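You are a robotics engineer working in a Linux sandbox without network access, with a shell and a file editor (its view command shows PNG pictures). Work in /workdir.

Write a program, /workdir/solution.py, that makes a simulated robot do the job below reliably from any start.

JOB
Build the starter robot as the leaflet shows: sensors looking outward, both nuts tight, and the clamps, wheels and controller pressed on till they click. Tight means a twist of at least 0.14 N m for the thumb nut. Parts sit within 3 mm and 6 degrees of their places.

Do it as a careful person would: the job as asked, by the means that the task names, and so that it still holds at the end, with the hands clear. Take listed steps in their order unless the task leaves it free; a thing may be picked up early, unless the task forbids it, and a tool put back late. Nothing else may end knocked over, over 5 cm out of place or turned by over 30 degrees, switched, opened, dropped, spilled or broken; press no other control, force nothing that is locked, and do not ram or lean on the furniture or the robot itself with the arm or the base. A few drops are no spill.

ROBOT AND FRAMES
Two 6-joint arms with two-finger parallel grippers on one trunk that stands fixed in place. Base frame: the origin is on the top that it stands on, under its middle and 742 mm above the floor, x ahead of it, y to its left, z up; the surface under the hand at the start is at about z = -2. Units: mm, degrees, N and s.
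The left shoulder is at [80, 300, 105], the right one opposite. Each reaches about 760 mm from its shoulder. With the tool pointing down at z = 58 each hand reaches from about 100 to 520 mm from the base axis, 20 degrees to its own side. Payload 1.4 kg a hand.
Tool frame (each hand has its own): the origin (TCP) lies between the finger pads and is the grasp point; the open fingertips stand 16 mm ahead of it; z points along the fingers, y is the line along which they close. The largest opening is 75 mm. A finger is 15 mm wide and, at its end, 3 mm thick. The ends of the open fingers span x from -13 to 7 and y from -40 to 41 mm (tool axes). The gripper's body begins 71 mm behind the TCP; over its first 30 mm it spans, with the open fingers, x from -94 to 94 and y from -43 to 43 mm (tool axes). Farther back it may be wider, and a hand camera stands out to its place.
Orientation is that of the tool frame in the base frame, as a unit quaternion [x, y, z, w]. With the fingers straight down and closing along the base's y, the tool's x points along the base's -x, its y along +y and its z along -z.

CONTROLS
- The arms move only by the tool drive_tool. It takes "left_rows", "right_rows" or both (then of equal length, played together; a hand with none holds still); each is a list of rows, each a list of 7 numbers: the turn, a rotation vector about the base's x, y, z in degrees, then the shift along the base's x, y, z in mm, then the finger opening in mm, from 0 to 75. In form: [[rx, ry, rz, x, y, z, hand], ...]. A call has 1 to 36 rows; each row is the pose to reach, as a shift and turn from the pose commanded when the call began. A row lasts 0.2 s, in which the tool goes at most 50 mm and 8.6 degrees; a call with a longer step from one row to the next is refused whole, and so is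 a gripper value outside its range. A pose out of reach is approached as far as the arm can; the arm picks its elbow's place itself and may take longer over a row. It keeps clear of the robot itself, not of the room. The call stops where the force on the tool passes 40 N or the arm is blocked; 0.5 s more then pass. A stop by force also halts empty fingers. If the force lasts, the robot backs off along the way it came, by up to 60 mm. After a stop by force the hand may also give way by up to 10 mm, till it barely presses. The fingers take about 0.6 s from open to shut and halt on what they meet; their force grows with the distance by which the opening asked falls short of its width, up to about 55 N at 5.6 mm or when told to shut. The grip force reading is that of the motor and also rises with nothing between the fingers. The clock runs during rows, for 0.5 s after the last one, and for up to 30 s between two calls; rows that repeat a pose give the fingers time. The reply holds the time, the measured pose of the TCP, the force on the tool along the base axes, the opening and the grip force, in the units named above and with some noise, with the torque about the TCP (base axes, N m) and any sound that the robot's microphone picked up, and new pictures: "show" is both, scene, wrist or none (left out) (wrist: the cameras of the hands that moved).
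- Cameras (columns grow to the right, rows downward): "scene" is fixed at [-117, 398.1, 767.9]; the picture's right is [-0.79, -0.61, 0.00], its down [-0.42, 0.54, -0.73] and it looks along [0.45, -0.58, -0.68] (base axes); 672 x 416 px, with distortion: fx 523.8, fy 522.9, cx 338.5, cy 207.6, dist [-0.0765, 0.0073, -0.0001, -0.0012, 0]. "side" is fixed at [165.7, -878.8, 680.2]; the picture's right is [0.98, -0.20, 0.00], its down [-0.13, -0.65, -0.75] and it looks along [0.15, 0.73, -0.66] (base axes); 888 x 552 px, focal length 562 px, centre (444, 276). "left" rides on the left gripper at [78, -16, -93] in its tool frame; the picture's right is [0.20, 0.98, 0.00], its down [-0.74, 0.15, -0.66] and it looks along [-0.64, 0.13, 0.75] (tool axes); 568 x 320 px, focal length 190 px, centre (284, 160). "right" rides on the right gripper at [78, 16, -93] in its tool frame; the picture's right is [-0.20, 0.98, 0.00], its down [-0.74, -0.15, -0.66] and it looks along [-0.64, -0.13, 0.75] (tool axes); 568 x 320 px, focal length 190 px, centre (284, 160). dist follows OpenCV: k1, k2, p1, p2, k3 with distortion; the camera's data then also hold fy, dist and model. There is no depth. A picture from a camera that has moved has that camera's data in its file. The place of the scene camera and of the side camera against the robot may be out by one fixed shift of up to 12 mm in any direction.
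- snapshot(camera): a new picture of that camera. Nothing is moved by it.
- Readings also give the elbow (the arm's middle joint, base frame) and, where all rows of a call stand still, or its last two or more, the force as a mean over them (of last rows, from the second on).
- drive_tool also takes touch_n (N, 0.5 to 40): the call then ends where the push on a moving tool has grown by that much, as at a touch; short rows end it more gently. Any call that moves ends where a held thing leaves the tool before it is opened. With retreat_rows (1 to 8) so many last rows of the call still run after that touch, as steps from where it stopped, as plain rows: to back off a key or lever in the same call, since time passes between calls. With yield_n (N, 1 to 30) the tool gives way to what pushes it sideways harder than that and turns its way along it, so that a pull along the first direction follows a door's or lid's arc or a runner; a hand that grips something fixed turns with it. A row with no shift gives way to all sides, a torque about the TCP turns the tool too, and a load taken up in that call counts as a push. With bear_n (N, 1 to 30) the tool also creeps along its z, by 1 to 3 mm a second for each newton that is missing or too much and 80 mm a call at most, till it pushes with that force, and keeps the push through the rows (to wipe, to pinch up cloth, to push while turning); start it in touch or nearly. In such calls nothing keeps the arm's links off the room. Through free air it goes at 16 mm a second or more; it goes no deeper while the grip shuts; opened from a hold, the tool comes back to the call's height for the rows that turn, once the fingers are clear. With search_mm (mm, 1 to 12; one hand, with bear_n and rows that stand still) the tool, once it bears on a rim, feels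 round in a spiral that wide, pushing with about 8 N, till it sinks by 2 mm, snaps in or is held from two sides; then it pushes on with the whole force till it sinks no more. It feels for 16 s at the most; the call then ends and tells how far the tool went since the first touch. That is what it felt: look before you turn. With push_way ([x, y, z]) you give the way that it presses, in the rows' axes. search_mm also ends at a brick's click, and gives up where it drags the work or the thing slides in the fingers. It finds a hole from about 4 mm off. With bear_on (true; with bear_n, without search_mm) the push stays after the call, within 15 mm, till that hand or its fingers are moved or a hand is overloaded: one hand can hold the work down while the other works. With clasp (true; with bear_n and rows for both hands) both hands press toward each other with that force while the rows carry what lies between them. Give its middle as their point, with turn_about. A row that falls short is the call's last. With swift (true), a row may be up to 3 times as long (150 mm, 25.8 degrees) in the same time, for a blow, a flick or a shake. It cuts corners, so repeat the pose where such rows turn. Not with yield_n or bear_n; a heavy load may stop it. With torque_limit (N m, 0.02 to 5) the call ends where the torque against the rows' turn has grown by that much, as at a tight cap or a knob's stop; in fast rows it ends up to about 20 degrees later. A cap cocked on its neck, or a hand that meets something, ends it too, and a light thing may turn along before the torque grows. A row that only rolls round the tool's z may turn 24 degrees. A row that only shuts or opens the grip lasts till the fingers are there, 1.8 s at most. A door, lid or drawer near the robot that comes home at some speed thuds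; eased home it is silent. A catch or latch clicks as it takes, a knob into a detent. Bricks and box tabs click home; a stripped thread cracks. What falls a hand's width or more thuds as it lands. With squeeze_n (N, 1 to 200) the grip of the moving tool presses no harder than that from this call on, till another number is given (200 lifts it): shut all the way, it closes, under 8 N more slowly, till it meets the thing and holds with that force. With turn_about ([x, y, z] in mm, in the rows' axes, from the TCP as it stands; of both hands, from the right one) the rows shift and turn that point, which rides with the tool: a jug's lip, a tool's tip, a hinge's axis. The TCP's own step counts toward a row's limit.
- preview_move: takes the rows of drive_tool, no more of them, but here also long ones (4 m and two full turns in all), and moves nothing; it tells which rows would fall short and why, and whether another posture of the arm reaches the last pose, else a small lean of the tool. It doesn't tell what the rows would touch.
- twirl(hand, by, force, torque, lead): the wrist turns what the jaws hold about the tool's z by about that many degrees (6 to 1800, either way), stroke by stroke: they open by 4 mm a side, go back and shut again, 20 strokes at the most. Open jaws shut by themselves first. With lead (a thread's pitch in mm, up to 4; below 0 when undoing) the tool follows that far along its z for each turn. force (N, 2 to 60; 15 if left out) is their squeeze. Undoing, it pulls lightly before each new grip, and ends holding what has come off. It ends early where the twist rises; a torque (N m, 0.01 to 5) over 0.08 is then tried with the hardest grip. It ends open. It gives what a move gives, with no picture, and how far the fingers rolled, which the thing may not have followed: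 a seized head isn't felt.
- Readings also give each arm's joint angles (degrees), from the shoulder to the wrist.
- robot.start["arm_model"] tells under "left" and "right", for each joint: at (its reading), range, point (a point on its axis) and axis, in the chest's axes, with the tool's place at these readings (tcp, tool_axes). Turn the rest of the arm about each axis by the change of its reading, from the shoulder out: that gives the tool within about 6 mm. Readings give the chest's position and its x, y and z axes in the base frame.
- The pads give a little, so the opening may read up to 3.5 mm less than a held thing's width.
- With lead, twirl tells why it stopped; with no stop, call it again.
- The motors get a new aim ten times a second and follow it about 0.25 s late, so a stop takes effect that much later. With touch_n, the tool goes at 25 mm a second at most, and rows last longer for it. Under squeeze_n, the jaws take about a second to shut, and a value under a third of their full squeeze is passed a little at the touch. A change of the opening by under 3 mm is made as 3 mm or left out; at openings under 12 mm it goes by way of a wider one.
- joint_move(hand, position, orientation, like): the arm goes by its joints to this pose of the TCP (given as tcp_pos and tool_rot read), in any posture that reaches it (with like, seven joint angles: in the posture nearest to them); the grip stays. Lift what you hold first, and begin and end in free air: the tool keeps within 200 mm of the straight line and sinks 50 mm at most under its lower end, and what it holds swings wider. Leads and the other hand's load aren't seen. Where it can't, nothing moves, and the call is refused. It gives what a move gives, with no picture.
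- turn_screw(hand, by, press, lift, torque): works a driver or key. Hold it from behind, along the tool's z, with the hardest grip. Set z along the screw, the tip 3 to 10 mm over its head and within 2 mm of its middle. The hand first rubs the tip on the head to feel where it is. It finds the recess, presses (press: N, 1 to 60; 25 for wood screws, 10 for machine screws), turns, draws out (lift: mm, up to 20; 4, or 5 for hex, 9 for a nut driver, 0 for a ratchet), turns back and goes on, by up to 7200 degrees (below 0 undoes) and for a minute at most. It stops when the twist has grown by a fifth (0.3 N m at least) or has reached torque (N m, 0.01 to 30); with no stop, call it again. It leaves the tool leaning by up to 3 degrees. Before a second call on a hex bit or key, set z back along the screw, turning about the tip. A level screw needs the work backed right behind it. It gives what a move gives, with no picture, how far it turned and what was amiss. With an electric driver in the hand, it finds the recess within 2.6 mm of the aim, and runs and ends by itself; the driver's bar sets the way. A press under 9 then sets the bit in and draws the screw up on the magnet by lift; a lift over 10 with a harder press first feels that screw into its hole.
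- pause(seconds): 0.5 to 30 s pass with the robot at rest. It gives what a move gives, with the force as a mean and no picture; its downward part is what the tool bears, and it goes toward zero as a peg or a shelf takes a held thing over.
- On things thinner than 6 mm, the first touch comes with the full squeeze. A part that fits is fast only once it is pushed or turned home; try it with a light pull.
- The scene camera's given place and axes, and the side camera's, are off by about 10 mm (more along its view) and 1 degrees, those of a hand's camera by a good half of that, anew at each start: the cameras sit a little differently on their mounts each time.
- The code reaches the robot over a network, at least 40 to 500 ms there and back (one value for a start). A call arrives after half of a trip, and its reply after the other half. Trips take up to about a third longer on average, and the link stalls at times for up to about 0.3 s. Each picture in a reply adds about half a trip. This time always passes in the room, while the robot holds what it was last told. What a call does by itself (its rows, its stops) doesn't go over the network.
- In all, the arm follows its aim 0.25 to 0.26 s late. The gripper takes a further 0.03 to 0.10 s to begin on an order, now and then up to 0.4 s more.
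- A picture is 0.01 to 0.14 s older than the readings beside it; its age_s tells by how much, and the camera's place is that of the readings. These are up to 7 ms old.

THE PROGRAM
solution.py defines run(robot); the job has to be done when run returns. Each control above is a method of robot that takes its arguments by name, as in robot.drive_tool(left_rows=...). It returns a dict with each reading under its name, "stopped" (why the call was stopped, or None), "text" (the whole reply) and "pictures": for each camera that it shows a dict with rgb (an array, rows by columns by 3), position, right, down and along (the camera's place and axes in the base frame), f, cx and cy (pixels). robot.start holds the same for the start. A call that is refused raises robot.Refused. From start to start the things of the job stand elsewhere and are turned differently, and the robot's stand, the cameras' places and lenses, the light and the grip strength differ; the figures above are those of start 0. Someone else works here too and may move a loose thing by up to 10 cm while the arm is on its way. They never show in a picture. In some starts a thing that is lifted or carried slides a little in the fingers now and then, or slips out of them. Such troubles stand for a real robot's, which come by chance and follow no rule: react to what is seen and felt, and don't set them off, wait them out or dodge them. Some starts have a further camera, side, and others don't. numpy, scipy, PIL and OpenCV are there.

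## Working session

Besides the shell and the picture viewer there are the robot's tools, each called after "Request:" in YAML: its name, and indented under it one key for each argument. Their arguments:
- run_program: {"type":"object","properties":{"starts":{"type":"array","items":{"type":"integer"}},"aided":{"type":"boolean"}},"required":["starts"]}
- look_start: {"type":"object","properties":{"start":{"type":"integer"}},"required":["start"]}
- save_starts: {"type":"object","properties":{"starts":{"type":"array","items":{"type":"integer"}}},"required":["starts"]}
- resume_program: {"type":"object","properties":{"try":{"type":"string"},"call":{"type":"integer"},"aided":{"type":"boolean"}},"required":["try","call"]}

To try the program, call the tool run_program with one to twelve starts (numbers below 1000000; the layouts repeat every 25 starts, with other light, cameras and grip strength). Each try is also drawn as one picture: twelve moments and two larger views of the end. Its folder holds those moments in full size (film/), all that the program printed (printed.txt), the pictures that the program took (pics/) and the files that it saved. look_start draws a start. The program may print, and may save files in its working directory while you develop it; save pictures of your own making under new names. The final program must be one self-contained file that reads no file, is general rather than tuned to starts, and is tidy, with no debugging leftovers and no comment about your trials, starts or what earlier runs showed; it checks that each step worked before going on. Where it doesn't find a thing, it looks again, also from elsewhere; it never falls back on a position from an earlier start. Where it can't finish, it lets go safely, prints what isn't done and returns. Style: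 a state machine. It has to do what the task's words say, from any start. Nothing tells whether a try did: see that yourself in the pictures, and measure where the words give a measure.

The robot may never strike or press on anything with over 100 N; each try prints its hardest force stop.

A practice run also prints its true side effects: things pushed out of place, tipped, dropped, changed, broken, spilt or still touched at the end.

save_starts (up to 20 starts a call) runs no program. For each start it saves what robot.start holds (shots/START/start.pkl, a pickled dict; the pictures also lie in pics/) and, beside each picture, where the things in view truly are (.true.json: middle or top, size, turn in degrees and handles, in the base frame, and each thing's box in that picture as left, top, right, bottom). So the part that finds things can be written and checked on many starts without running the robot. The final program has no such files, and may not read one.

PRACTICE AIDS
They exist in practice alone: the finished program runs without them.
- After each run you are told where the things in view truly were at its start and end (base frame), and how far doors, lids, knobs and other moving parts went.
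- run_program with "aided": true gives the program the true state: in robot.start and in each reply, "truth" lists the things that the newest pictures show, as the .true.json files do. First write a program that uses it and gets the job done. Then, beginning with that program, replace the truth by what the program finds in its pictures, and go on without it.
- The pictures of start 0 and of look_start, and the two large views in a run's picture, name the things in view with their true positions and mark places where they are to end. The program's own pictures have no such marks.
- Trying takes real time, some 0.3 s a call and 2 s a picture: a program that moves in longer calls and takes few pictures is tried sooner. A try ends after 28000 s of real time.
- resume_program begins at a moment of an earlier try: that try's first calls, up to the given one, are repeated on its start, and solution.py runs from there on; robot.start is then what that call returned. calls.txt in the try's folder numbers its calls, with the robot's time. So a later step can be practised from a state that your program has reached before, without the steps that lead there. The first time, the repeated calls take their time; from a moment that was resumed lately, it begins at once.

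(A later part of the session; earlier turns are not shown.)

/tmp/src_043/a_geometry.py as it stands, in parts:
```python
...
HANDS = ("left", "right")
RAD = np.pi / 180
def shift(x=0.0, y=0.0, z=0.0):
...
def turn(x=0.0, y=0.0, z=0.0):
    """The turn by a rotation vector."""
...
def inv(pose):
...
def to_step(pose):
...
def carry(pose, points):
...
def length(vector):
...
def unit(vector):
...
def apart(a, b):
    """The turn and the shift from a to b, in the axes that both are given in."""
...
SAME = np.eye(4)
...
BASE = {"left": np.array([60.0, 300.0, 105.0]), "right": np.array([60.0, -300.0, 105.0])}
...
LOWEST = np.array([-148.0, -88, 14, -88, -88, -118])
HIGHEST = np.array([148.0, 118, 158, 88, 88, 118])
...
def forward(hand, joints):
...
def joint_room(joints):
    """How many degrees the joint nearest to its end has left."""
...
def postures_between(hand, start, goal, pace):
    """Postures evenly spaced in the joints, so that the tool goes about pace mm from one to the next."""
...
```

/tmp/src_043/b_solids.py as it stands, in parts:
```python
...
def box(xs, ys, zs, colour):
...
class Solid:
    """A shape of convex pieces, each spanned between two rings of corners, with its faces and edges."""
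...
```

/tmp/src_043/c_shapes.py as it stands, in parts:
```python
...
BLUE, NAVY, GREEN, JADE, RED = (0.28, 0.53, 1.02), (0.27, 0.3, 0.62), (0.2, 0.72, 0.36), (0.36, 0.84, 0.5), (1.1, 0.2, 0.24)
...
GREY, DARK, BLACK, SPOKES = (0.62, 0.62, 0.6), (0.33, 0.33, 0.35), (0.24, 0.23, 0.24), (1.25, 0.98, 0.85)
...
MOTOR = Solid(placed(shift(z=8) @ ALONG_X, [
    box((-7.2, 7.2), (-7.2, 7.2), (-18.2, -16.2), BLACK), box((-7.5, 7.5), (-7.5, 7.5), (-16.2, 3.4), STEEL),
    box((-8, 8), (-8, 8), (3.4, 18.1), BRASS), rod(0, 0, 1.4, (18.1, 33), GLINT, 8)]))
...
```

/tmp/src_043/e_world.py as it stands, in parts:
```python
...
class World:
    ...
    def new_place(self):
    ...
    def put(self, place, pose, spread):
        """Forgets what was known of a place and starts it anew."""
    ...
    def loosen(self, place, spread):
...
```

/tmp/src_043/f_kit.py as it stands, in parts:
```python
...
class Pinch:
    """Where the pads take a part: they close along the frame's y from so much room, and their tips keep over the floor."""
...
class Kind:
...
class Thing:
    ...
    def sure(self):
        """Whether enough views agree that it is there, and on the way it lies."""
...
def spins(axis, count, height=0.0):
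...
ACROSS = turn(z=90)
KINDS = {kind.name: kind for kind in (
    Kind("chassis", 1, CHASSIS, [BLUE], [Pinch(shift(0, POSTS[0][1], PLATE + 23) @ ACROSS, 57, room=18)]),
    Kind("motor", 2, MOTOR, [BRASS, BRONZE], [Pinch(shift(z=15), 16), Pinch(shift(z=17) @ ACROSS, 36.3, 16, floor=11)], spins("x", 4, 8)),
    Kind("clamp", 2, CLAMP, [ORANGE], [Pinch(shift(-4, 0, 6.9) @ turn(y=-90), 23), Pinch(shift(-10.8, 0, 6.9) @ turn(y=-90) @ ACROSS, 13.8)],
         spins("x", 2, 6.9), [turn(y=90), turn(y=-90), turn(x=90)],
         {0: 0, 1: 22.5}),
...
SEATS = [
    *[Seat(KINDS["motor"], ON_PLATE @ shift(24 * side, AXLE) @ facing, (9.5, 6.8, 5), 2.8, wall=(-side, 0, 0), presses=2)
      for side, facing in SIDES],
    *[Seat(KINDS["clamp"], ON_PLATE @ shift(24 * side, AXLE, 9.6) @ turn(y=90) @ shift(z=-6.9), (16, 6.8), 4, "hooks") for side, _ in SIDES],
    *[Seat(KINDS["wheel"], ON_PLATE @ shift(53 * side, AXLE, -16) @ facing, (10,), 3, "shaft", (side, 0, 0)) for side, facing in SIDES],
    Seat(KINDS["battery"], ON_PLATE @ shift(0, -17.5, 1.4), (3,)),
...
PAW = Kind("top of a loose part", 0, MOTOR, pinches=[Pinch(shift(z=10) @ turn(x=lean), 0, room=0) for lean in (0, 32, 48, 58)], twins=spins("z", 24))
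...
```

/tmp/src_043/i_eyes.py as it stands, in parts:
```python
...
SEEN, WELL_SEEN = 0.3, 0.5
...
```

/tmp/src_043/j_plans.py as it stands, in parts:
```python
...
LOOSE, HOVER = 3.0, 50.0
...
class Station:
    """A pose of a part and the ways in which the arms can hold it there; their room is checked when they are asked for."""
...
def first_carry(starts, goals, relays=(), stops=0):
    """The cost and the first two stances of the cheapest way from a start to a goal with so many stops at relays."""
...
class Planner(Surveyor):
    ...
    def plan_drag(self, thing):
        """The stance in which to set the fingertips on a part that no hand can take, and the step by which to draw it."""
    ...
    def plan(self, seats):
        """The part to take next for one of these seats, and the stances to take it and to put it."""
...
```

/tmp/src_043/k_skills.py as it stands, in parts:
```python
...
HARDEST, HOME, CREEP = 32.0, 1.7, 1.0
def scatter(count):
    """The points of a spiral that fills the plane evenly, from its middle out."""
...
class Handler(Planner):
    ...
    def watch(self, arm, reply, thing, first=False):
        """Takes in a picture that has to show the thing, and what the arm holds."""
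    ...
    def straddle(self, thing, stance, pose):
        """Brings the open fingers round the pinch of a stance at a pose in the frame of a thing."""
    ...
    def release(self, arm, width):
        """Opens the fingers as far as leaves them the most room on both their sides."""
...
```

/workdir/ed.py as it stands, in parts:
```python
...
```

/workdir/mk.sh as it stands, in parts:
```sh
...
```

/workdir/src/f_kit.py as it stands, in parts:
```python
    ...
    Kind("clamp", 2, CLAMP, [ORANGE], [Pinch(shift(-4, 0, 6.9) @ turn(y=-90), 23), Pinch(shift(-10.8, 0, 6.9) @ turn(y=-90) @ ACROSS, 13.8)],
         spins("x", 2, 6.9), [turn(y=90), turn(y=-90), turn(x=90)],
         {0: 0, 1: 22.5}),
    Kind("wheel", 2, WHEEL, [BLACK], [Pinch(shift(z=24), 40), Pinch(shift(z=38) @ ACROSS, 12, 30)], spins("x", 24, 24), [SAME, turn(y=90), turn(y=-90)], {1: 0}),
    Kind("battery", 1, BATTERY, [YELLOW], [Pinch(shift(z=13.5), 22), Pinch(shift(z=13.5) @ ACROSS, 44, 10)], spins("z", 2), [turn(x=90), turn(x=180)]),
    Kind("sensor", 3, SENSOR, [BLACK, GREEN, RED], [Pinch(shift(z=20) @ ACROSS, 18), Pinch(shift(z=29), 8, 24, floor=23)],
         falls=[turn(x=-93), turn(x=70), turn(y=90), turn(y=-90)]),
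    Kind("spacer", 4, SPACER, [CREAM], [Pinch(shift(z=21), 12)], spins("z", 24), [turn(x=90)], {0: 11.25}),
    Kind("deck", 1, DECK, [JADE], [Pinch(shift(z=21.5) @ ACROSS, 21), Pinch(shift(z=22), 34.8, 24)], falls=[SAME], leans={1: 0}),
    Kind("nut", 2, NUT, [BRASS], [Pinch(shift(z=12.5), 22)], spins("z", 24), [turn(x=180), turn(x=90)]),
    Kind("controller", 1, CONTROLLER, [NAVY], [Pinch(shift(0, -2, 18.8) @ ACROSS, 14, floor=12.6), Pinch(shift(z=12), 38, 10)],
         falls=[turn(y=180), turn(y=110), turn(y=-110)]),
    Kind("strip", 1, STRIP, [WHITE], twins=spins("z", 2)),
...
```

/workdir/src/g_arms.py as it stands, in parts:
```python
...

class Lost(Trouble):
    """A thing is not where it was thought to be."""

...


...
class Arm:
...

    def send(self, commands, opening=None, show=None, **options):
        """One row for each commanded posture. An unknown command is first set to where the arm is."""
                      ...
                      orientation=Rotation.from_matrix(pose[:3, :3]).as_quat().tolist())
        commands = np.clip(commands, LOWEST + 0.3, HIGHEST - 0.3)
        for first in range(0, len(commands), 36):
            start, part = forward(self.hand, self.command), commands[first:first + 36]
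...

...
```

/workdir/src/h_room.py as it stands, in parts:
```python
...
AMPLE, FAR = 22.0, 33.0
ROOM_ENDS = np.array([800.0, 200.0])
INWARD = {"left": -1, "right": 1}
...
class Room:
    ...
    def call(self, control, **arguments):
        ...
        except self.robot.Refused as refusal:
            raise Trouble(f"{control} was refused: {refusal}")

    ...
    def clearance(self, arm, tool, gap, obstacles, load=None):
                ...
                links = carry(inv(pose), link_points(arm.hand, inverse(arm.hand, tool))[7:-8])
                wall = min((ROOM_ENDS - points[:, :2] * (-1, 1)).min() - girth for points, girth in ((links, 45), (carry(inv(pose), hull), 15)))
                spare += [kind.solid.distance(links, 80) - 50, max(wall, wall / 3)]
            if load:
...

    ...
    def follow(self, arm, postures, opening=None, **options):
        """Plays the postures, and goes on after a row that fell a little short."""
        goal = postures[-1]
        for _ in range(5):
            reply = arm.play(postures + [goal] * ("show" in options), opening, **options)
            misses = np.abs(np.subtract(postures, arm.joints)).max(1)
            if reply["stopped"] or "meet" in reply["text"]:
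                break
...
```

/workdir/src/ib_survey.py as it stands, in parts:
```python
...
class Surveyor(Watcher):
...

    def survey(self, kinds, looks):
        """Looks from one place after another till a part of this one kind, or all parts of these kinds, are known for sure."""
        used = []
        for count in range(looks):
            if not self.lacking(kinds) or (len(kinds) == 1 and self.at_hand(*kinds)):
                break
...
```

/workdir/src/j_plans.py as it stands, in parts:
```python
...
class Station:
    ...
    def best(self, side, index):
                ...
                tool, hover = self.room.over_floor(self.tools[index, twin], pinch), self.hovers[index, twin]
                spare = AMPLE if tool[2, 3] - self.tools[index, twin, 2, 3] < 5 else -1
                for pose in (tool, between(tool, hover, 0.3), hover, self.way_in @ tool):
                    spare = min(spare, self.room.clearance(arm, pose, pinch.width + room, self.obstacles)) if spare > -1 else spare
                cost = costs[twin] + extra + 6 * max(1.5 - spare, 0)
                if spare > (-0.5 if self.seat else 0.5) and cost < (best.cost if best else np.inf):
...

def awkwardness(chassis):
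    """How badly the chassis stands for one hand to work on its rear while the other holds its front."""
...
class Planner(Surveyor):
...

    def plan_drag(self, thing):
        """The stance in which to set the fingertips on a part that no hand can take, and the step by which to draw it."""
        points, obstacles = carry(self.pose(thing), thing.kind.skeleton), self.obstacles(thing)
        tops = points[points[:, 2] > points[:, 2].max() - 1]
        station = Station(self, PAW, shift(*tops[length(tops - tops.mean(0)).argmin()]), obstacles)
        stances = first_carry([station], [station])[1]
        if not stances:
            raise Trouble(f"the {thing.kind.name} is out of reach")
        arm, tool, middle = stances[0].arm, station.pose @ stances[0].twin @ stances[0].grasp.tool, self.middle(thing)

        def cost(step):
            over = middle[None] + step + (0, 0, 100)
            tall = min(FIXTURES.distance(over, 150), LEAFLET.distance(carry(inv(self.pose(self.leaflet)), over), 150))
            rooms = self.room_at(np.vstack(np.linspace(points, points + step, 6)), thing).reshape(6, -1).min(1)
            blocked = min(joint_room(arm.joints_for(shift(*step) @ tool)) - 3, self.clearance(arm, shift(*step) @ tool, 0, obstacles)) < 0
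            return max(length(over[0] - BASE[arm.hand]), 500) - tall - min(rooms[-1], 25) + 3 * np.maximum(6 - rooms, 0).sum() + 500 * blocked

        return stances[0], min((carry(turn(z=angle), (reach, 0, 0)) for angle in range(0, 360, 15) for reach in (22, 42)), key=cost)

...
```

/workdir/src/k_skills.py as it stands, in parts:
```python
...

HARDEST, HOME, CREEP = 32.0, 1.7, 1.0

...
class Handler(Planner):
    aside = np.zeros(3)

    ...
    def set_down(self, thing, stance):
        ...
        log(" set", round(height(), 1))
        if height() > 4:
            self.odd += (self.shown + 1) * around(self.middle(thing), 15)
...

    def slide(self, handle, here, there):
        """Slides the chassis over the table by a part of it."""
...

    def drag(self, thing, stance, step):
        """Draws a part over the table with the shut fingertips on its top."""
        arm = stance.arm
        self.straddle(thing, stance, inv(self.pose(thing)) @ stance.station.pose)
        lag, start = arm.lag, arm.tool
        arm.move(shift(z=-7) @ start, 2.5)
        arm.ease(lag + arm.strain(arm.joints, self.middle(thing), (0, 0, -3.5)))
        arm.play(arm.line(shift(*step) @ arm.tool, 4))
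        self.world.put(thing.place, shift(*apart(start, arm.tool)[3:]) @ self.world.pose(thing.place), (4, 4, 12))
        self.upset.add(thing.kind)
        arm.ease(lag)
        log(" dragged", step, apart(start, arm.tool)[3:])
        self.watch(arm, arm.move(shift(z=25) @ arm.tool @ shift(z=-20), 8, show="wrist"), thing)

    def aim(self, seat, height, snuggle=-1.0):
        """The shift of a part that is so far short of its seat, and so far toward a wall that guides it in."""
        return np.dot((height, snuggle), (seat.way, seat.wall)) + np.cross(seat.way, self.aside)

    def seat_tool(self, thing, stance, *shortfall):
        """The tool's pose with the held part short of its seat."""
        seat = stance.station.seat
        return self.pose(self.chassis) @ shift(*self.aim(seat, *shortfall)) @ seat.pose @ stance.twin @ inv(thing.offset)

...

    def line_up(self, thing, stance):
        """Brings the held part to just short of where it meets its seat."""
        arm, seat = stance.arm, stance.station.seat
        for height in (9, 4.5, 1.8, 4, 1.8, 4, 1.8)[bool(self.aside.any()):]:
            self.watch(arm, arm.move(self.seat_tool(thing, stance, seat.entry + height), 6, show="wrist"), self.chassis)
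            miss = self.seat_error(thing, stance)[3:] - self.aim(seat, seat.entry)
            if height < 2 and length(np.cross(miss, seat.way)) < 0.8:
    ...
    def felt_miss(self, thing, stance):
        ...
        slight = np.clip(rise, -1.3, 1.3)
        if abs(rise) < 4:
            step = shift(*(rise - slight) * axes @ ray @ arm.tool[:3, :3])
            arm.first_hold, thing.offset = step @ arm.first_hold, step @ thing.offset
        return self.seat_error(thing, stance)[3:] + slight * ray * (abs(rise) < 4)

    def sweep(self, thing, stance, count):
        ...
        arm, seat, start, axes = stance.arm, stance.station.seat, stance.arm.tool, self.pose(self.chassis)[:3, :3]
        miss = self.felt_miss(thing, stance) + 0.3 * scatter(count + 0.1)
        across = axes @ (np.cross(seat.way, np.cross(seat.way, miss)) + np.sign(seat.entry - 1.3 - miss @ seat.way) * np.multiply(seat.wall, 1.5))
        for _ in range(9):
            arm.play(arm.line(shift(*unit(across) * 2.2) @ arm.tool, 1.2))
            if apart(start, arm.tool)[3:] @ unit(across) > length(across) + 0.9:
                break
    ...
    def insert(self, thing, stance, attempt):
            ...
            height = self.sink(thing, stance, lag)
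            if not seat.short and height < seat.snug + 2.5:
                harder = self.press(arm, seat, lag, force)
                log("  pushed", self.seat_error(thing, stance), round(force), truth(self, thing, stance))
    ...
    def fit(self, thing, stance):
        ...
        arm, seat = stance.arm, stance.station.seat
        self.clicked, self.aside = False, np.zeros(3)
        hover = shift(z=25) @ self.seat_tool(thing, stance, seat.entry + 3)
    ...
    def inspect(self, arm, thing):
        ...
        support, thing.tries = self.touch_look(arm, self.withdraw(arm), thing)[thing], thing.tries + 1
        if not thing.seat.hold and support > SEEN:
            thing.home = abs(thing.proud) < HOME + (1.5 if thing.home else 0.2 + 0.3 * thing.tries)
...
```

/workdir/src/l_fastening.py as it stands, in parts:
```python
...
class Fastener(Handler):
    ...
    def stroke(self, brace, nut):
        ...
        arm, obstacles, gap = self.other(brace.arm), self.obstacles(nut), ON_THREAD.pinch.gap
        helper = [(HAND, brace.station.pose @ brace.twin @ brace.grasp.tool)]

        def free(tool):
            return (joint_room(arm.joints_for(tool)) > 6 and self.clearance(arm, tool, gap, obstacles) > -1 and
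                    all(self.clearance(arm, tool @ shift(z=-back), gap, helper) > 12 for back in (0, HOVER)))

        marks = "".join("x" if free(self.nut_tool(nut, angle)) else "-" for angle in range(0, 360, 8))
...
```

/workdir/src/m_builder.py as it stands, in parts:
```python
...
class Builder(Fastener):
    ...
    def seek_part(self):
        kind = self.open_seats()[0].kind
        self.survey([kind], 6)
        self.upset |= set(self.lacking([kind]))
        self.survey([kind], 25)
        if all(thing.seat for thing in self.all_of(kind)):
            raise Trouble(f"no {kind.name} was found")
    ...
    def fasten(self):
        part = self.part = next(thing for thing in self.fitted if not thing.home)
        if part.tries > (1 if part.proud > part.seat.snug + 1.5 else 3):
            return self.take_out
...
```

```bash
cd /workdir && python3 - <<'E'
from ed import *
# walls
sub('h',"ROOM_ENDS = np.array([800.0, 200.0])","SURROUNDINGS = Solid([box((-2000, 2000), (200, 900), (-900, 2000), DARK), box((-2000, -680), (-90, 900), (-900, 310), DARK)])")
sub('h',"""                wall = min((ROOM_ENDS - points[:, :2] * (-1, 1)).min() - girth for points, girth in ((links, 45), (carry(inv(pose), hull), 15)))
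""","""                wall = min(SURROUNDINGS.distance(links, 80) - 45, SURROUNDINGS.distance(carry(inv(pose), hull), 80) - 15)
""")
# arm
cut('g',"    def send(self","        commands = np.clip(commands",'''    def anchor(self):
        """Sets the command to where the arm is; where that is refused, it is taken to be there."""
        self.command = np.clip(self.joints, LOWEST + 1, HIGHEST - 1)
        pose = forward(self.hand, self.command)
        with contextlib.suppress(Refusal):
            self.call("joint_move", hand=self.hand, position=pose[:3, 3].tolist(),
                      orientation=Rotation.from_matrix(pose[:3, :3]).as_quat().tolist())

    def send(self, commands, opening=None, show=None, **options):
        """One row for each commanded posture, and more where a step is too long for one."""
        if opening is not None:
            self.opening = float(np.clip(opening, 0, WIDE))
        if self.command is None:
            self.anchor()
''')
sub('g',"""        commands = np.clip(commands, LOWEST + 0.3, HIGHEST - 0.3)
""","""        steps = itertools.pairwise([self.command, *np.clip(commands, LOWEST + 0.3, HIGHEST - 0.3)])
        commands = [joints for step in steps for joints in postures_between(self.hand, *step, 49)]
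""")
sub('g','''class Lost(Trouble):''','''class Refusal(Trouble):
    """The robot refused a call."""


class Lost(Trouble):''')
sub('h','raise Trouble(f"{control} was refused','raise Refusal(f"{control} was refused')
sub('h',"""        goal = postures[-1]
        for _ in range(5):
""","""        goal = postures[-1]
        if (np.abs(arm.lag - arm.free_lag) > STICKING).any():
            arm.anchor()
        for _ in range(5):
""")
# nut
sub('l',"""        helper = [(HAND, brace.station.pose @ brace.twin @ brace.grasp.tool)]

        def free(tool):
            return (joint_room(arm.joints_for(tool)) > 6 and self.clearance(arm, tool, gap, obstacles) > -1 and
                    all(self.clearance(arm, tool @ shift(z=-back), gap, helper) > 12 for back in (0, HOVER)))
""","""        helper = brace.station.pose @ brace.twin @ brace.grasp.tool
        links = link_points(brace.arm.hand, brace.arm.joints_for(helper))[:-6, None]

        def clear_of_helper(tool):
            return (self.clearance(arm, tool, gap, [(HAND, helper)]) > 12 and
                    length(link_points(arm.hand, arm.joints_for(tool))[:-6] - links).min() > 120)

        def free(tool):
            return (joint_room(arm.joints_for(tool)) > 6 and self.clearance(arm, tool, gap, obstacles) > -1 and
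                    clear_of_helper(tool) and clear_of_helper(tool @ shift(z=-HOVER)))
""")
# wheels on the table, motors against their wall
sub('k',"        return np.dot((height, snuggle), (seat.way, seat.wall)) + np.cross(seat.way, self.aside)","        return np.dot((height, snuggle), (seat.way, seat.wall)) + np.cross(seat.way, self.aside) + self.trim")
sub('k',"    aside = np.zeros(3)","    aside = trim = np.zeros(3)")
sub('k','''    def line_up(self''','''    def feel_table(self, thing, stance):
        """Stands a held wheel on the table before its shaft, where it is at the shaft's height."""
        arm, seat = stance.arm, stance.station.seat
        for height in (12, 3):
            self.watch(arm, arm.move(shift(z=height) @ self.seat_tool(thing, stance, seat.entry + 7), 6, show="wrist"), self.chassis)
        lag = arm.lag
        arm.move(shift(z=-self.seat_error(thing, stance)[5] - 5) @ arm.tool, 2.5)
        self.watch(arm, arm.ease(lag, show="wrist"), self.chassis)
        self.trim = np.array([0, 0, self.seat_error(thing, stance)[5] + 0.5])
        log(" table", self.trim, arm.force, truth(self, thing, stance))

    def line_up(self''')
sub('k',"""        arm, seat = stance.arm, stance.station.seat
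        for height in (9, 4.5, 1.8, 4, 1.8, 4, 1.8)[bool(self.aside.any()):]:""","""        arm, seat = stance.arm, stance.station.seat
        if seat.hold == "shaft":
            self.feel_table(thing, stance)
        for height in (9, 4.5, 1.8, 4, 1.8, 4, 1.8)[bool(self.aside.any() or self.trim.any()):]:""")
sub('k',"self.clicked, self.aside = False, np.zeros(3)","self.clicked, self.aside, self.trim = False, np.zeros(3), np.zeros(3)")
sub('k',"""        if abs(rise) < 4:
            step""","""        if abs(rise) < 4 and seat.way[2]:
            step""")
sub('k',"return self.seat_error(thing, stance)[3:] + slight * ray * (abs(rise) < 4)","return self.seat_error(thing, stance)[3:] - self.trim + slight * ray * (abs(rise) < 4) * seat.way[2]")
sub('k',"""            if apart(start, arm.tool)[3:] @ unit(across) > length(across) + 0.9:""","""            if apart(start, arm.tool)[3:] @ unit(across) > length(across) + 0.9 or arm.force[2] > borne + 4:""")
sub('k',"""        miss = self.felt_miss(thing, stance) + 0.3 * scatter(count + 0.1)
""","""        miss, borne = self.felt_miss(thing, stance) + 0.3 * scatter(count + 0.1), arm.force[2]
""")
sub('k',"""            if not seat.short and height < seat.snug + 2.5:
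""","""            astray = count == 0 and self.seat_error(thing, stance)[3:] @ seat.wall < -1
            if not seat.short and height < seat.snug + 2.5 and not astray:
""")
sub('k',"""        if not thing.seat.hold and support > SEEN:""","""        if thing.kind is KINDS["motor"]:
            thing.home = support > 0.4 and -2 < thing.proud < 1.1 + 0.3 * thing.tries
        elif not thing.seat.hold and support > SEEN:""")
sub('m',"if part.tries > (1 if part.proud > part.seat.snug + 1.5 else 3):","if part.tries > (1 if part.proud > part.seat.snug + 1.5 else 3 if part.seat.hold else 2):")
# gentle release, second look
cut('k',"        if height() > 4:","    def slide(",'''        if height() > 4 + 2 * self.setbacks:
            self.odd += (self.shown + 1) * around(self.middle(thing), 15)
            raise Trouble(f"something lies where the {thing.kind.name} was to be put")
        lies = shift(*self.middle(thing)[:2] - carry(station.lies, thing.kind.solid.middle)[:2]) @ station.lies
        arm.grip(0, squeeze_n=GENTLE)
        self.release(arm, stance.grasp.pinch.width)
        thing.place, thing.offset = self.world.new_place(), station.rest
        self.world.put(thing.place, lies @ inv(station.rest), (3, 3, 4))
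        arm.ease(lag)
        self.look_after(arm, self.withdraw(arm), thing)

    def look_after(self, arm, reply, thing):
        """Sees how a part lies that was let go on the table, if need be from other sides too."""
        self.upset.add(thing.kind)
        if self.look(arm, reply, thing)[thing] < WELL_SEEN:
            log(" looking after", thing.kind.name)
            thing.belief, thing.lead = 0.3, 0
            self.unseen += 3 * around(self.middle(thing), 40)
            self.world.loosen(thing.place, (8, 8, 20))
            self.survey([thing.kind], 4, lambda: thing.sure)

''')
sub('k',"HARDEST, HOME, CREEP = 32.0, 1.7, 1.0","HARDEST, GENTLE, HOME, CREEP = 32.0, 4.0, 1.7, 1.0")
sub('src/ib_survey.py','''    def survey(self, kinds, looks):
        """Looks from one place after another till a part of this one kind, or all parts of these kinds, are known for sure."""''','''    def survey(self, kinds, looks, enough=lambda: False):
        """Looks from one place after another till all parts of these kinds are known for sure, or enough is."""''')
sub('src/ib_survey.py',"if not self.lacking(kinds) or (len(kinds) == 1 and self.at_hand(*kinds)):","if not self.lacking(kinds) or enough():")
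sub('m',"""        self.survey([kind], 6)
        self.upset |= set(self.lacking([kind]))
        self.survey([kind], 25)
""","""        for looks in (6, 25):
            self.survey([kind], looks, lambda: self.at_hand(kind))
            self.upset |= set(self.lacking([kind]))
""")
# tug
cut('k',"    def drag(self","    def aim(",'''    def drag(self, thing, stance, step):
        """Draws a part over the table, pinched by the very fingertips or under the shut ones."""
        arm, pinched = stance.arm, stance.gap > 0
        self.straddle(thing, stance, inv(self.pose(thing)) @ stance.station.pose)
        lag, start = arm.lag, arm.tool
        if pinched:
            arm.grip(0, squeeze_n=20)
        else:
            arm.move(shift(z=-7) @ start, 2.5)
            arm.ease(lag + arm.strain(arm.joints, self.middle(thing), (0, 0, -3.5)))
        if arm.gap > 2 or not pinched:
            arm.play(arm.line(shift(*step) @ arm.tool, 4))
        self.world.put(thing.place, shift(*apart(start, arm.tool)[3:5]) @ self.world.pose(thing.place), (4, 4, 12))
        log(" dragged", arm.gap, step, apart(start, arm.tool)[3:])
        if pinched:
            arm.move(shift(z=start[2, 3] - arm.tool[2, 3] - 3) @ arm.tool, 2.5)
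            arm.grip(0, squeeze_n=GENTLE)
            arm.grip(stance.gap)
        arm.ease(lag)
        self.look_after(arm, arm.move(shift(z=25) @ arm.tool @ shift(z=-20), 8, show="wrist"), thing)

''')
cut('j',"    def plan_drag","        arm, tool, middle = stances[0].arm",'''    def plan_drag(self, thing):
        """The stance in which the fingertips get at a part that no hand can take, and the step by which to draw it."""
        points, obstacles = carry(self.pose(thing), thing.kind.skeleton), self.obstacles(thing)
        tops = points[points[:, 2] > points[:, 2].max() - 1]
        stations = [Station(self, PAW, shift(*tops[length(tops - tops.mean(0)).argmin()]), obstacles, 80 * (self.drags != 4))]
        for arm, slant in itertools.product(self.arms, (0, -12, 12, -25, 25)):
            x, y, _ = self.middle(thing) - BASE[arm.hand]
            top = shift(*self.middle(thing)[:2], tops[:, 2].max()) @ turn(z=np.arctan2(y, x) / RAD + slant)
            stations.append(Station(self, near_side(carry(inv(top), points)), top, obstacles))
        stances = min((first_carry([station], [station]) for station in stations), key=lambda way: way[0])[1]
        if not stances:
            raise Trouble(f"the {thing.kind.name} is out of reach")
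        station = stances[0].station
''')
sub('j',"for reach in (22, 42)), key=cost)","for reach in (22, 42, 85)[:2 + (stances[0].gap > 0)]), key=cost)")
sub('j',"self.clearance(arm, shift(*step) @ tool, 0, obstacles)) < 0","self.clearance(arm, shift(*step) @ tool, stances[0].gap, obstacles)) < 0")
sub('j','''def awkwardness(''','''def near_side(points):
    """The pinches on the near side of a part with these points, in a frame at its top whose x leads away from the arm."""
    def width(depth):
        return np.ptp(np.r_[0, points[points[:, 0] < depth, 1]])

    pinches = [Pinch(shift(-short, 0, -drop) @ turn(y=-lean), min(2 * np.abs(points[:, 1]).max(), 60),
                     3 * short - 3 * drop + 25 * (width(12 - short) - width(5.5 - short)))
               for short, drop, lean in itertools.product((0, 3, 6, 9, 13), (2, 6), (0, 3, 5, 6.5, 8))]
    return Kind("near side of a part", 0, MOTOR, pinches=pinches)


def awkwardness(''')
sub('f','''[Pinch(shift(z=20) @ ACROSS, 18), Pinch(shift(z=29), 8, 24, floor=23)],
         falls=[turn(x=-93), turn(x=70), turn(y=90), turn(y=-90)]),''','''
         [Pinch(shift(z=20) @ ACROSS, 18), Pinch(shift(0, -5, 23) @ ACROSS, 18, 20), Pinch(shift(z=29), 8, 24)],
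         falls=[turn(x=-93), turn(x=70), turn(y=90), turn(y=-90)], leans={0: 11.25}),''')
sub('f',"[BLACK, GREEN, RED], \n","[BLACK, GREEN, RED],\n")
sub('f','''[turn(x=180), turn(x=90)]),''','''[turn(x=180), turn(x=90)], {0: 11.25, 2: 11.25}),''')
E
cat > t_rest.py <<'E'
from off import *
import sys
w,L=at('043_start19',30)
keep=[t for t in w.things if t.kind.name in('leaflet','chassis')]; show(w)
tl.log=lambda *a:None
for name in sys.argv[1:]:
    k=KINDS[name]
    for i,rest in enumerate(k.rests):
        out=[]
        for yaw in (0,90,200):
            w.things=list(keep); t=w.add(k,rest,shift(330,330,w.world.table)@turn(z=yaw)@rest,1); t.belief=2;t.lead=.3; t0=time.time()
            try:
                seats=[s for s in SEATS if s.kind is k]; p,a,b=w.plan(seats)
                lean=0 if b.station.seat else length(apart(b.station.lies,b.station.pose)[:3])
                out.append(f"{k.pinches.index(a.grasp.pinch)}{tilts([a,b])}->{'seat' if b.station.seat else [r is b.station.rest for r in k.rests].index(True)}/{lean:.0f} {time.time()-t0:.0f}s")
            except Trouble as e: out.append(f'NO {time.time()-t0:.0f}s')
        print(name,i,' | '.join(out),flush=True)
E
(timeout 560 python3 t_rest.py sensor nut spacer > /tmp/a.txt 2>&1 & timeout 560 python3 t_rest.py battery controller wheel clamp deck > /tmp/b.txt 2>&1; wait); tail -n +2 /tmp/a.txt /tmp/b.txt
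```

```text
==> /tmp/a.txt <==
sensor 0 0[0, 0]->seat/0 0s | 0[0, 0]->seat/0 0s | 0[0, 0]->seat/0 0s
sensor 1 NO 0s | NO 0s | NO 0s
sensor 2 0[25, -34]->0/11 0s | 0[14, -45]->0/11 0s | 0[25, -34]->0/11 0s
sensor 3 NO 0s | 2[34, -45]->0/11 0s | 2[-34, 45]->0/11 0s
sensor 4 2[-34, 45]->0/11 0s | 2[34, -45]->0/11 0s | NO 0s
nut 0 0[0, 0]->seat/0 0s | 0[0, 0]->seat/0 0s | 0[0, 0]->seat/0 0s
nut 1 NO 0s | NO 0s | NO 0s
nut 2 0[34, -45]->0/11 0s | 0[0, 0]->2/0 0s | 0[34, -45]->0/11 0s
spacer 0 0[0, 0]->seat/0 0s | 0[0, 0]->seat/0 0s | 0[0, 0]->seat/0 0s
spacer 1 NO 0s | NO 0s | NO 0s

==> /tmp/b.txt <==
battery 0 0[0, 0]->seat/0 0s | 0[0, 0]->seat/0 0s | 0[0, 0]->seat/0 0s
battery 1 NO 0s | NO 0s | NO 0s
battery 2 NO 0s | NO 0s | NO 0s
controller 0 0[0, 0]->seat/0 0s | 0[0, 0]->seat/0 0s | 0[0, 0]->seat/0 0s
controller 1 NO 0s | NO 0s | NO 0s
controller 2 NO 0s | NO 0s | NO 0s
controller 3 NO 0s | NO 0s | NO 0s
wheel 0 0[0, 0]->seat/0 0s | 0[0, 0]->seat/0 0s | 0[-23, -22]->seat/0 0s
wheel 1 0[0, 0]->seat/0 0s | 0[0, 0]->seat/0 0s | 0[-23, -22]->seat/0 0s
wheel 2 NO 0s | NO 0s | NO 0s
wheel 3 NO 0s | NO 0s | NO 0s
clamp 0 0[-34, 34]->1/23 0s | 0[34, -45]->1/11 0s | 0[0, 0]->0/0 0s
clamp 1 1[0, 0]->seat/0 0s | 1[0, 0]->seat/0 0s | 1[0, 0]->seat/0 0s
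clamp 2 NO 0s | NO 0s | NO 0s
clamp 3 1[-34, 34]->1/23 0s | 1[34, -45]->1/11 0s | NO 0s
deck 0 0[0, 0]->seat/0 0s | 0[0, 0]->seat/0 0s | 0[0, 0]->seat/0 0s
deck 1 0[0, 0]->seat/0 0s | 0[0, 0]->seat/0 0s | 0[0, 0]->seat/0 0s
```

```bash
cd /workdir && python3 - <<'E'
from ed import *
sub('j',"""                spare = AMPLE if tool[2, 3] - self.tools[index, twin, 2, 3] < 5 else -1
""","""                raised = tool[2, 3] - self.tools[index, twin, 2, 3]
                spare = AMPLE if raised < 7 else -1
""")
sub('j',"cost = costs[twin] + extra + 6 * max(1.5 - spare, 0)","cost = costs[twin] + extra + 6 * max(1.5 - spare, 0) + 20 * (raised > 5)")
sub('f',"""         spins("x", 2, 6.9), [turn(y=90), turn(y=-90), turn(x=90)],
         {0: 0, 1: 22.5}),""","""         spins("x", 2, 6.9), [turn(y=90), turn(y=-90), turn(x=90)], {0: 11.25, 1: 22.5, 2: 0, 3: 0}),""")
sub('f',"""[SAME, turn(y=90), turn(y=-90)], {1: 0}),""","""[SAME, turn(y=90), turn(y=-90)],
         {1: 11.25, 2: 0, 3: 0}),""")
sub('f',"""Pinch(shift(z=13.5) @ ACROSS, 44, 10)], spins("z", 2), [turn(x=90), turn(x=180)]),""","""Pinch(shift(z=13.5) @ ACROSS, 44, 10), Pinch(shift(z=6) @ ACROSS, 44, 30)],
         spins("z", 2), [turn(x=90), turn(x=180)], {0: 22.5, 1: 11.25}),""")
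sub('f',"leans={0: 11.25}),","leans={0: 11.25, 1: 0, 3: 0, 4: 0}),")
sub('f',"""spins("z", 24), [turn(x=90)], {0: 11.25}),""","""spins("z", 24), [turn(x=90)], {0: 11.25, 1: 0}),""")
sub('f',"[Pinch(shift(z=12.5), 22)]","[Pinch(shift(z=12.5), 22), Pinch(shift(z=8), 22, 30)]")
sub('f',"""falls=[turn(y=180), turn(y=110), turn(y=-110)]),""","""falls=[turn(y=180), turn(y=110), turn(y=-110)], leans={0: 33.75, 2: 11.25, 3: 11.25}),""")
E
(timeout 560 python3 t_rest.py sensor nut spacer > /tmp/a.txt 2>&1 & timeout 560 python3 t_rest.py battery controller wheel clamp  > /tmp/b.txt 2>&1; wait); tail -q -n +2 /tmp/a.txt /tmp/b.txt | grep -v " 0 0"
cat > t_q.py <<'E'
from off import *
for run,n in (('043_start14',9999),('043_start24',9999),('043_start37',940),('043_start37',980)):
    w,L=at(run,n); w.setbacks=0; w.drags=1
    try: w.plan(w.open_seats())
    except Unhandy as e:
        t=time.time(); th=e.thing; print(run,th.kind.name,w.middle(th),carry(inv(w.pose(w.leaflet)),w.middle(th)),[round(length(w.middle(th)[:2]-BASE[h][:2])) for h in HANDS])
        try: s,step=w.plan_drag(th); print(s.arm.hand,s.gap,round(s.cost),to_step(s.grasp.pinch.frame),tilts([s]),step,round(time.time()-t))
        except Trouble as e: print(e)
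E
python3 t_q.py
```

```text
sensor 1 NO 0s | NO 0s | NO 0s
sensor 2 0[25, -34]->0/11 0s | 0[14, -45]->0/11 0s | 0[25, -34]->0/11 0s
sensor 3 2[-23, -23]->3/0 1s | 2[34, -45]->0/11 0s | 2[-34, 45]->0/11 0s
sensor 4 2[-34, 45]->0/11 0s | 2[34, -45]->0/11 0s | 2[-23, -23]->4/0 1s
nut 1 NO 1s | NO 1s | NO 1s
nut 2 0[34, -45]->0/11 1s | 0[0, 0]->2/0 1s | 0[34, -45]->0/11 1s
spacer 1 0[34, -45]->0/11 1s | 0[0, 0]->1/0 0s | 0[34, -45]->0/11 1s
battery 1 1[34, -45]->0/11 0s | 1[0, 0]->1/0 1s | 1[34, -45]->0/11 0s
battery 2 2[34, -45]->1/11 0s | NO 0s | 2[34, -45]->1/11 0s
controller 1 1[-34, 25]->3/11 1s | 1[34, -25]->3/11 1s | 1[-34, 25]->2/11 1s
controller 2 1[-3, -3]->2/0 1s | 1[31, -45]->0/34 0s | 1[2, 2]->2/0 1s
controller 3 1[2, 2]->3/0 1s | 1[31, -45]->0/34 1s | 1[-3, -3]->3/0 1s
wheel 1 0[0, 0]->seat/0 0s | 0[0, 0]->seat/0 0s | 0[-23, -22]->seat/0 0s
wheel 2 0[34, -45]->1/11 1s | 0[34, -45]->1/11 1s | 0[34, -45]->1/11 1s
wheel 3 0[34, -45]->1/11 1s | 0[34, -45]->1/11 1s | 0[34, -45]->1/11 1s
clamp 1 1[0, 0]->seat/0 0s | 1[0, 0]->seat/0 0s | 1[0, 0]->seat/0 0s
clamp 2 0[0, 0]->2/0 4s | 0[34, -45]->0/11 0s | 0[0, 0]->2/0 4s
clamp 3 1[-34, 34]->1/23 0s | 1[34, -45]->1/11 0s | 1[0, 0]->3/0 1s
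043_start14 sensor [715.2 -62.6  12.3] [248.6  87.5  14. ] [749, 697]
the sensor is out of reach
043_start24 clamp [ 750.  -306.    -0.5] [-277.5   11.6    6.9] [918, 690]
the clamp is out of reach
043_start37 nut [ 760.  -259.5    0.5] [407.1 -60.1   7.5] [896, 701]
right 0 86 [48.  0.  0.  0.  0. 10.] [0] [-42.   0.   0.] 1
043_start37 nut [ 727.5 -259.8    0.5] [382.1 -80.7   7.5] [871, 669]
right 35.99860298007172 -3 [ 0.  0.  0.  0.  0. -6.] [-45] [-85.   0.   0.] 2
```

```bash
cd /workdir && python3 - <<'E'
from ed import *
sub('f',"Pinch(shift(0, -5, 23) @ ACROSS, 18, 20)","Pinch(shift(0, -5, 23) @ turn(x=3) @ ACROSS, 18, 20)")
E
python3 t_rest.py sensor | sed -n 3p
cat > exp/far.py <<'E'
class Far(Builder):
    near=(); f=True
    def all_of(s,kind): return [t for t in super().all_of(kind) if not (s.f and t in s.near)]
    def plain(s,fn,*a):
        s.f=False
        try: return fn(*a)
        finally: s.f=True
    def scan(s,*a): return s.plain(super().scan,*a)
    def deliver(s):
        if s.putting.station.seat:
            log('WOULD FIT',s.part.kind.name); s.put_aside(); return None
        return super().deliver()
    def finish(s): log('GAVE UP')
def main(robot):
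    w=Far(robot); w.orient(); ALL=list(SEATS)
    r=lambda t:min(length(w.middle(t)[:2]-BASE[h][:2]) for h in HANDS)
    far=[t for t in sorted(w.things,key=r) if t.kind.pinches and r(t)>660]
    tips=[] if far else [next(t for t in sorted(w.things,key=lambda t:abs(r(t)-350)) if t.kind.name==k) for k in TIP[int(robot.start['left_tcp_pos'][0]*10)%len(TIP)]]
    for t in far+tips:
        if N()>330: break
        log('TARGET',t.kind.name,round(r(t))); w.near=(); w.near=[o for o in w.all_of(t.kind) if o is not t]
        SEATS[:]=[s for s in ALL if s.kind is t.kind]; w.setbacks=w.drags=0
        if t in tips:
            try:
                st=w.stance_at(t.kind,w.pose(t),t); w.pick(t,st); put=w.plan_rest(st.arm)
                w.travel(st.arm,st.arm.joints_for(shift(z=60)@put.station.pose@put.twin@inv(t.offset)@turn(y=-30)))
                st.arm.held=None; st.arm.grip(60); st.arm.held=t; st.arm.grip(0)
            except Trouble as e: w.trouble=e; log('DROPPED',repr(e)); w.build(w.recover); continue
        w.build(w.choose)
TIP=[('sensor','spacer','nut'),('wheel','battery','clamp'),('controller','motor','sensor')]
E
cat > exp/lim.py <<'E'
_choose=Builder.choose
def choose(s): return _choose(s) if N()<LIMIT else save(s)
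Builder.choose=choose
LIMIT=120
E
python3 -c "
import pickle
print([(s,int(pickle.load(open(f'shots/{s}/start.pkl','rb'))['left_tcp_pos'][0]*10)%3) for s in (1,3,5,10,12,16,19)])"
./mk.sh exp/far.py && python3 -m pyflakes solution.py 2>/dev/null | head
```

```text
sensor 1 1[34, -48]->0/11 0s | 0[-3, -3]->1/0 1s | 1[34, -48]->0/11 0s
[(1, 0), (3, 2), (5, 1), (10, 1), (12, 0), (16, 0), (19, 1)]
```

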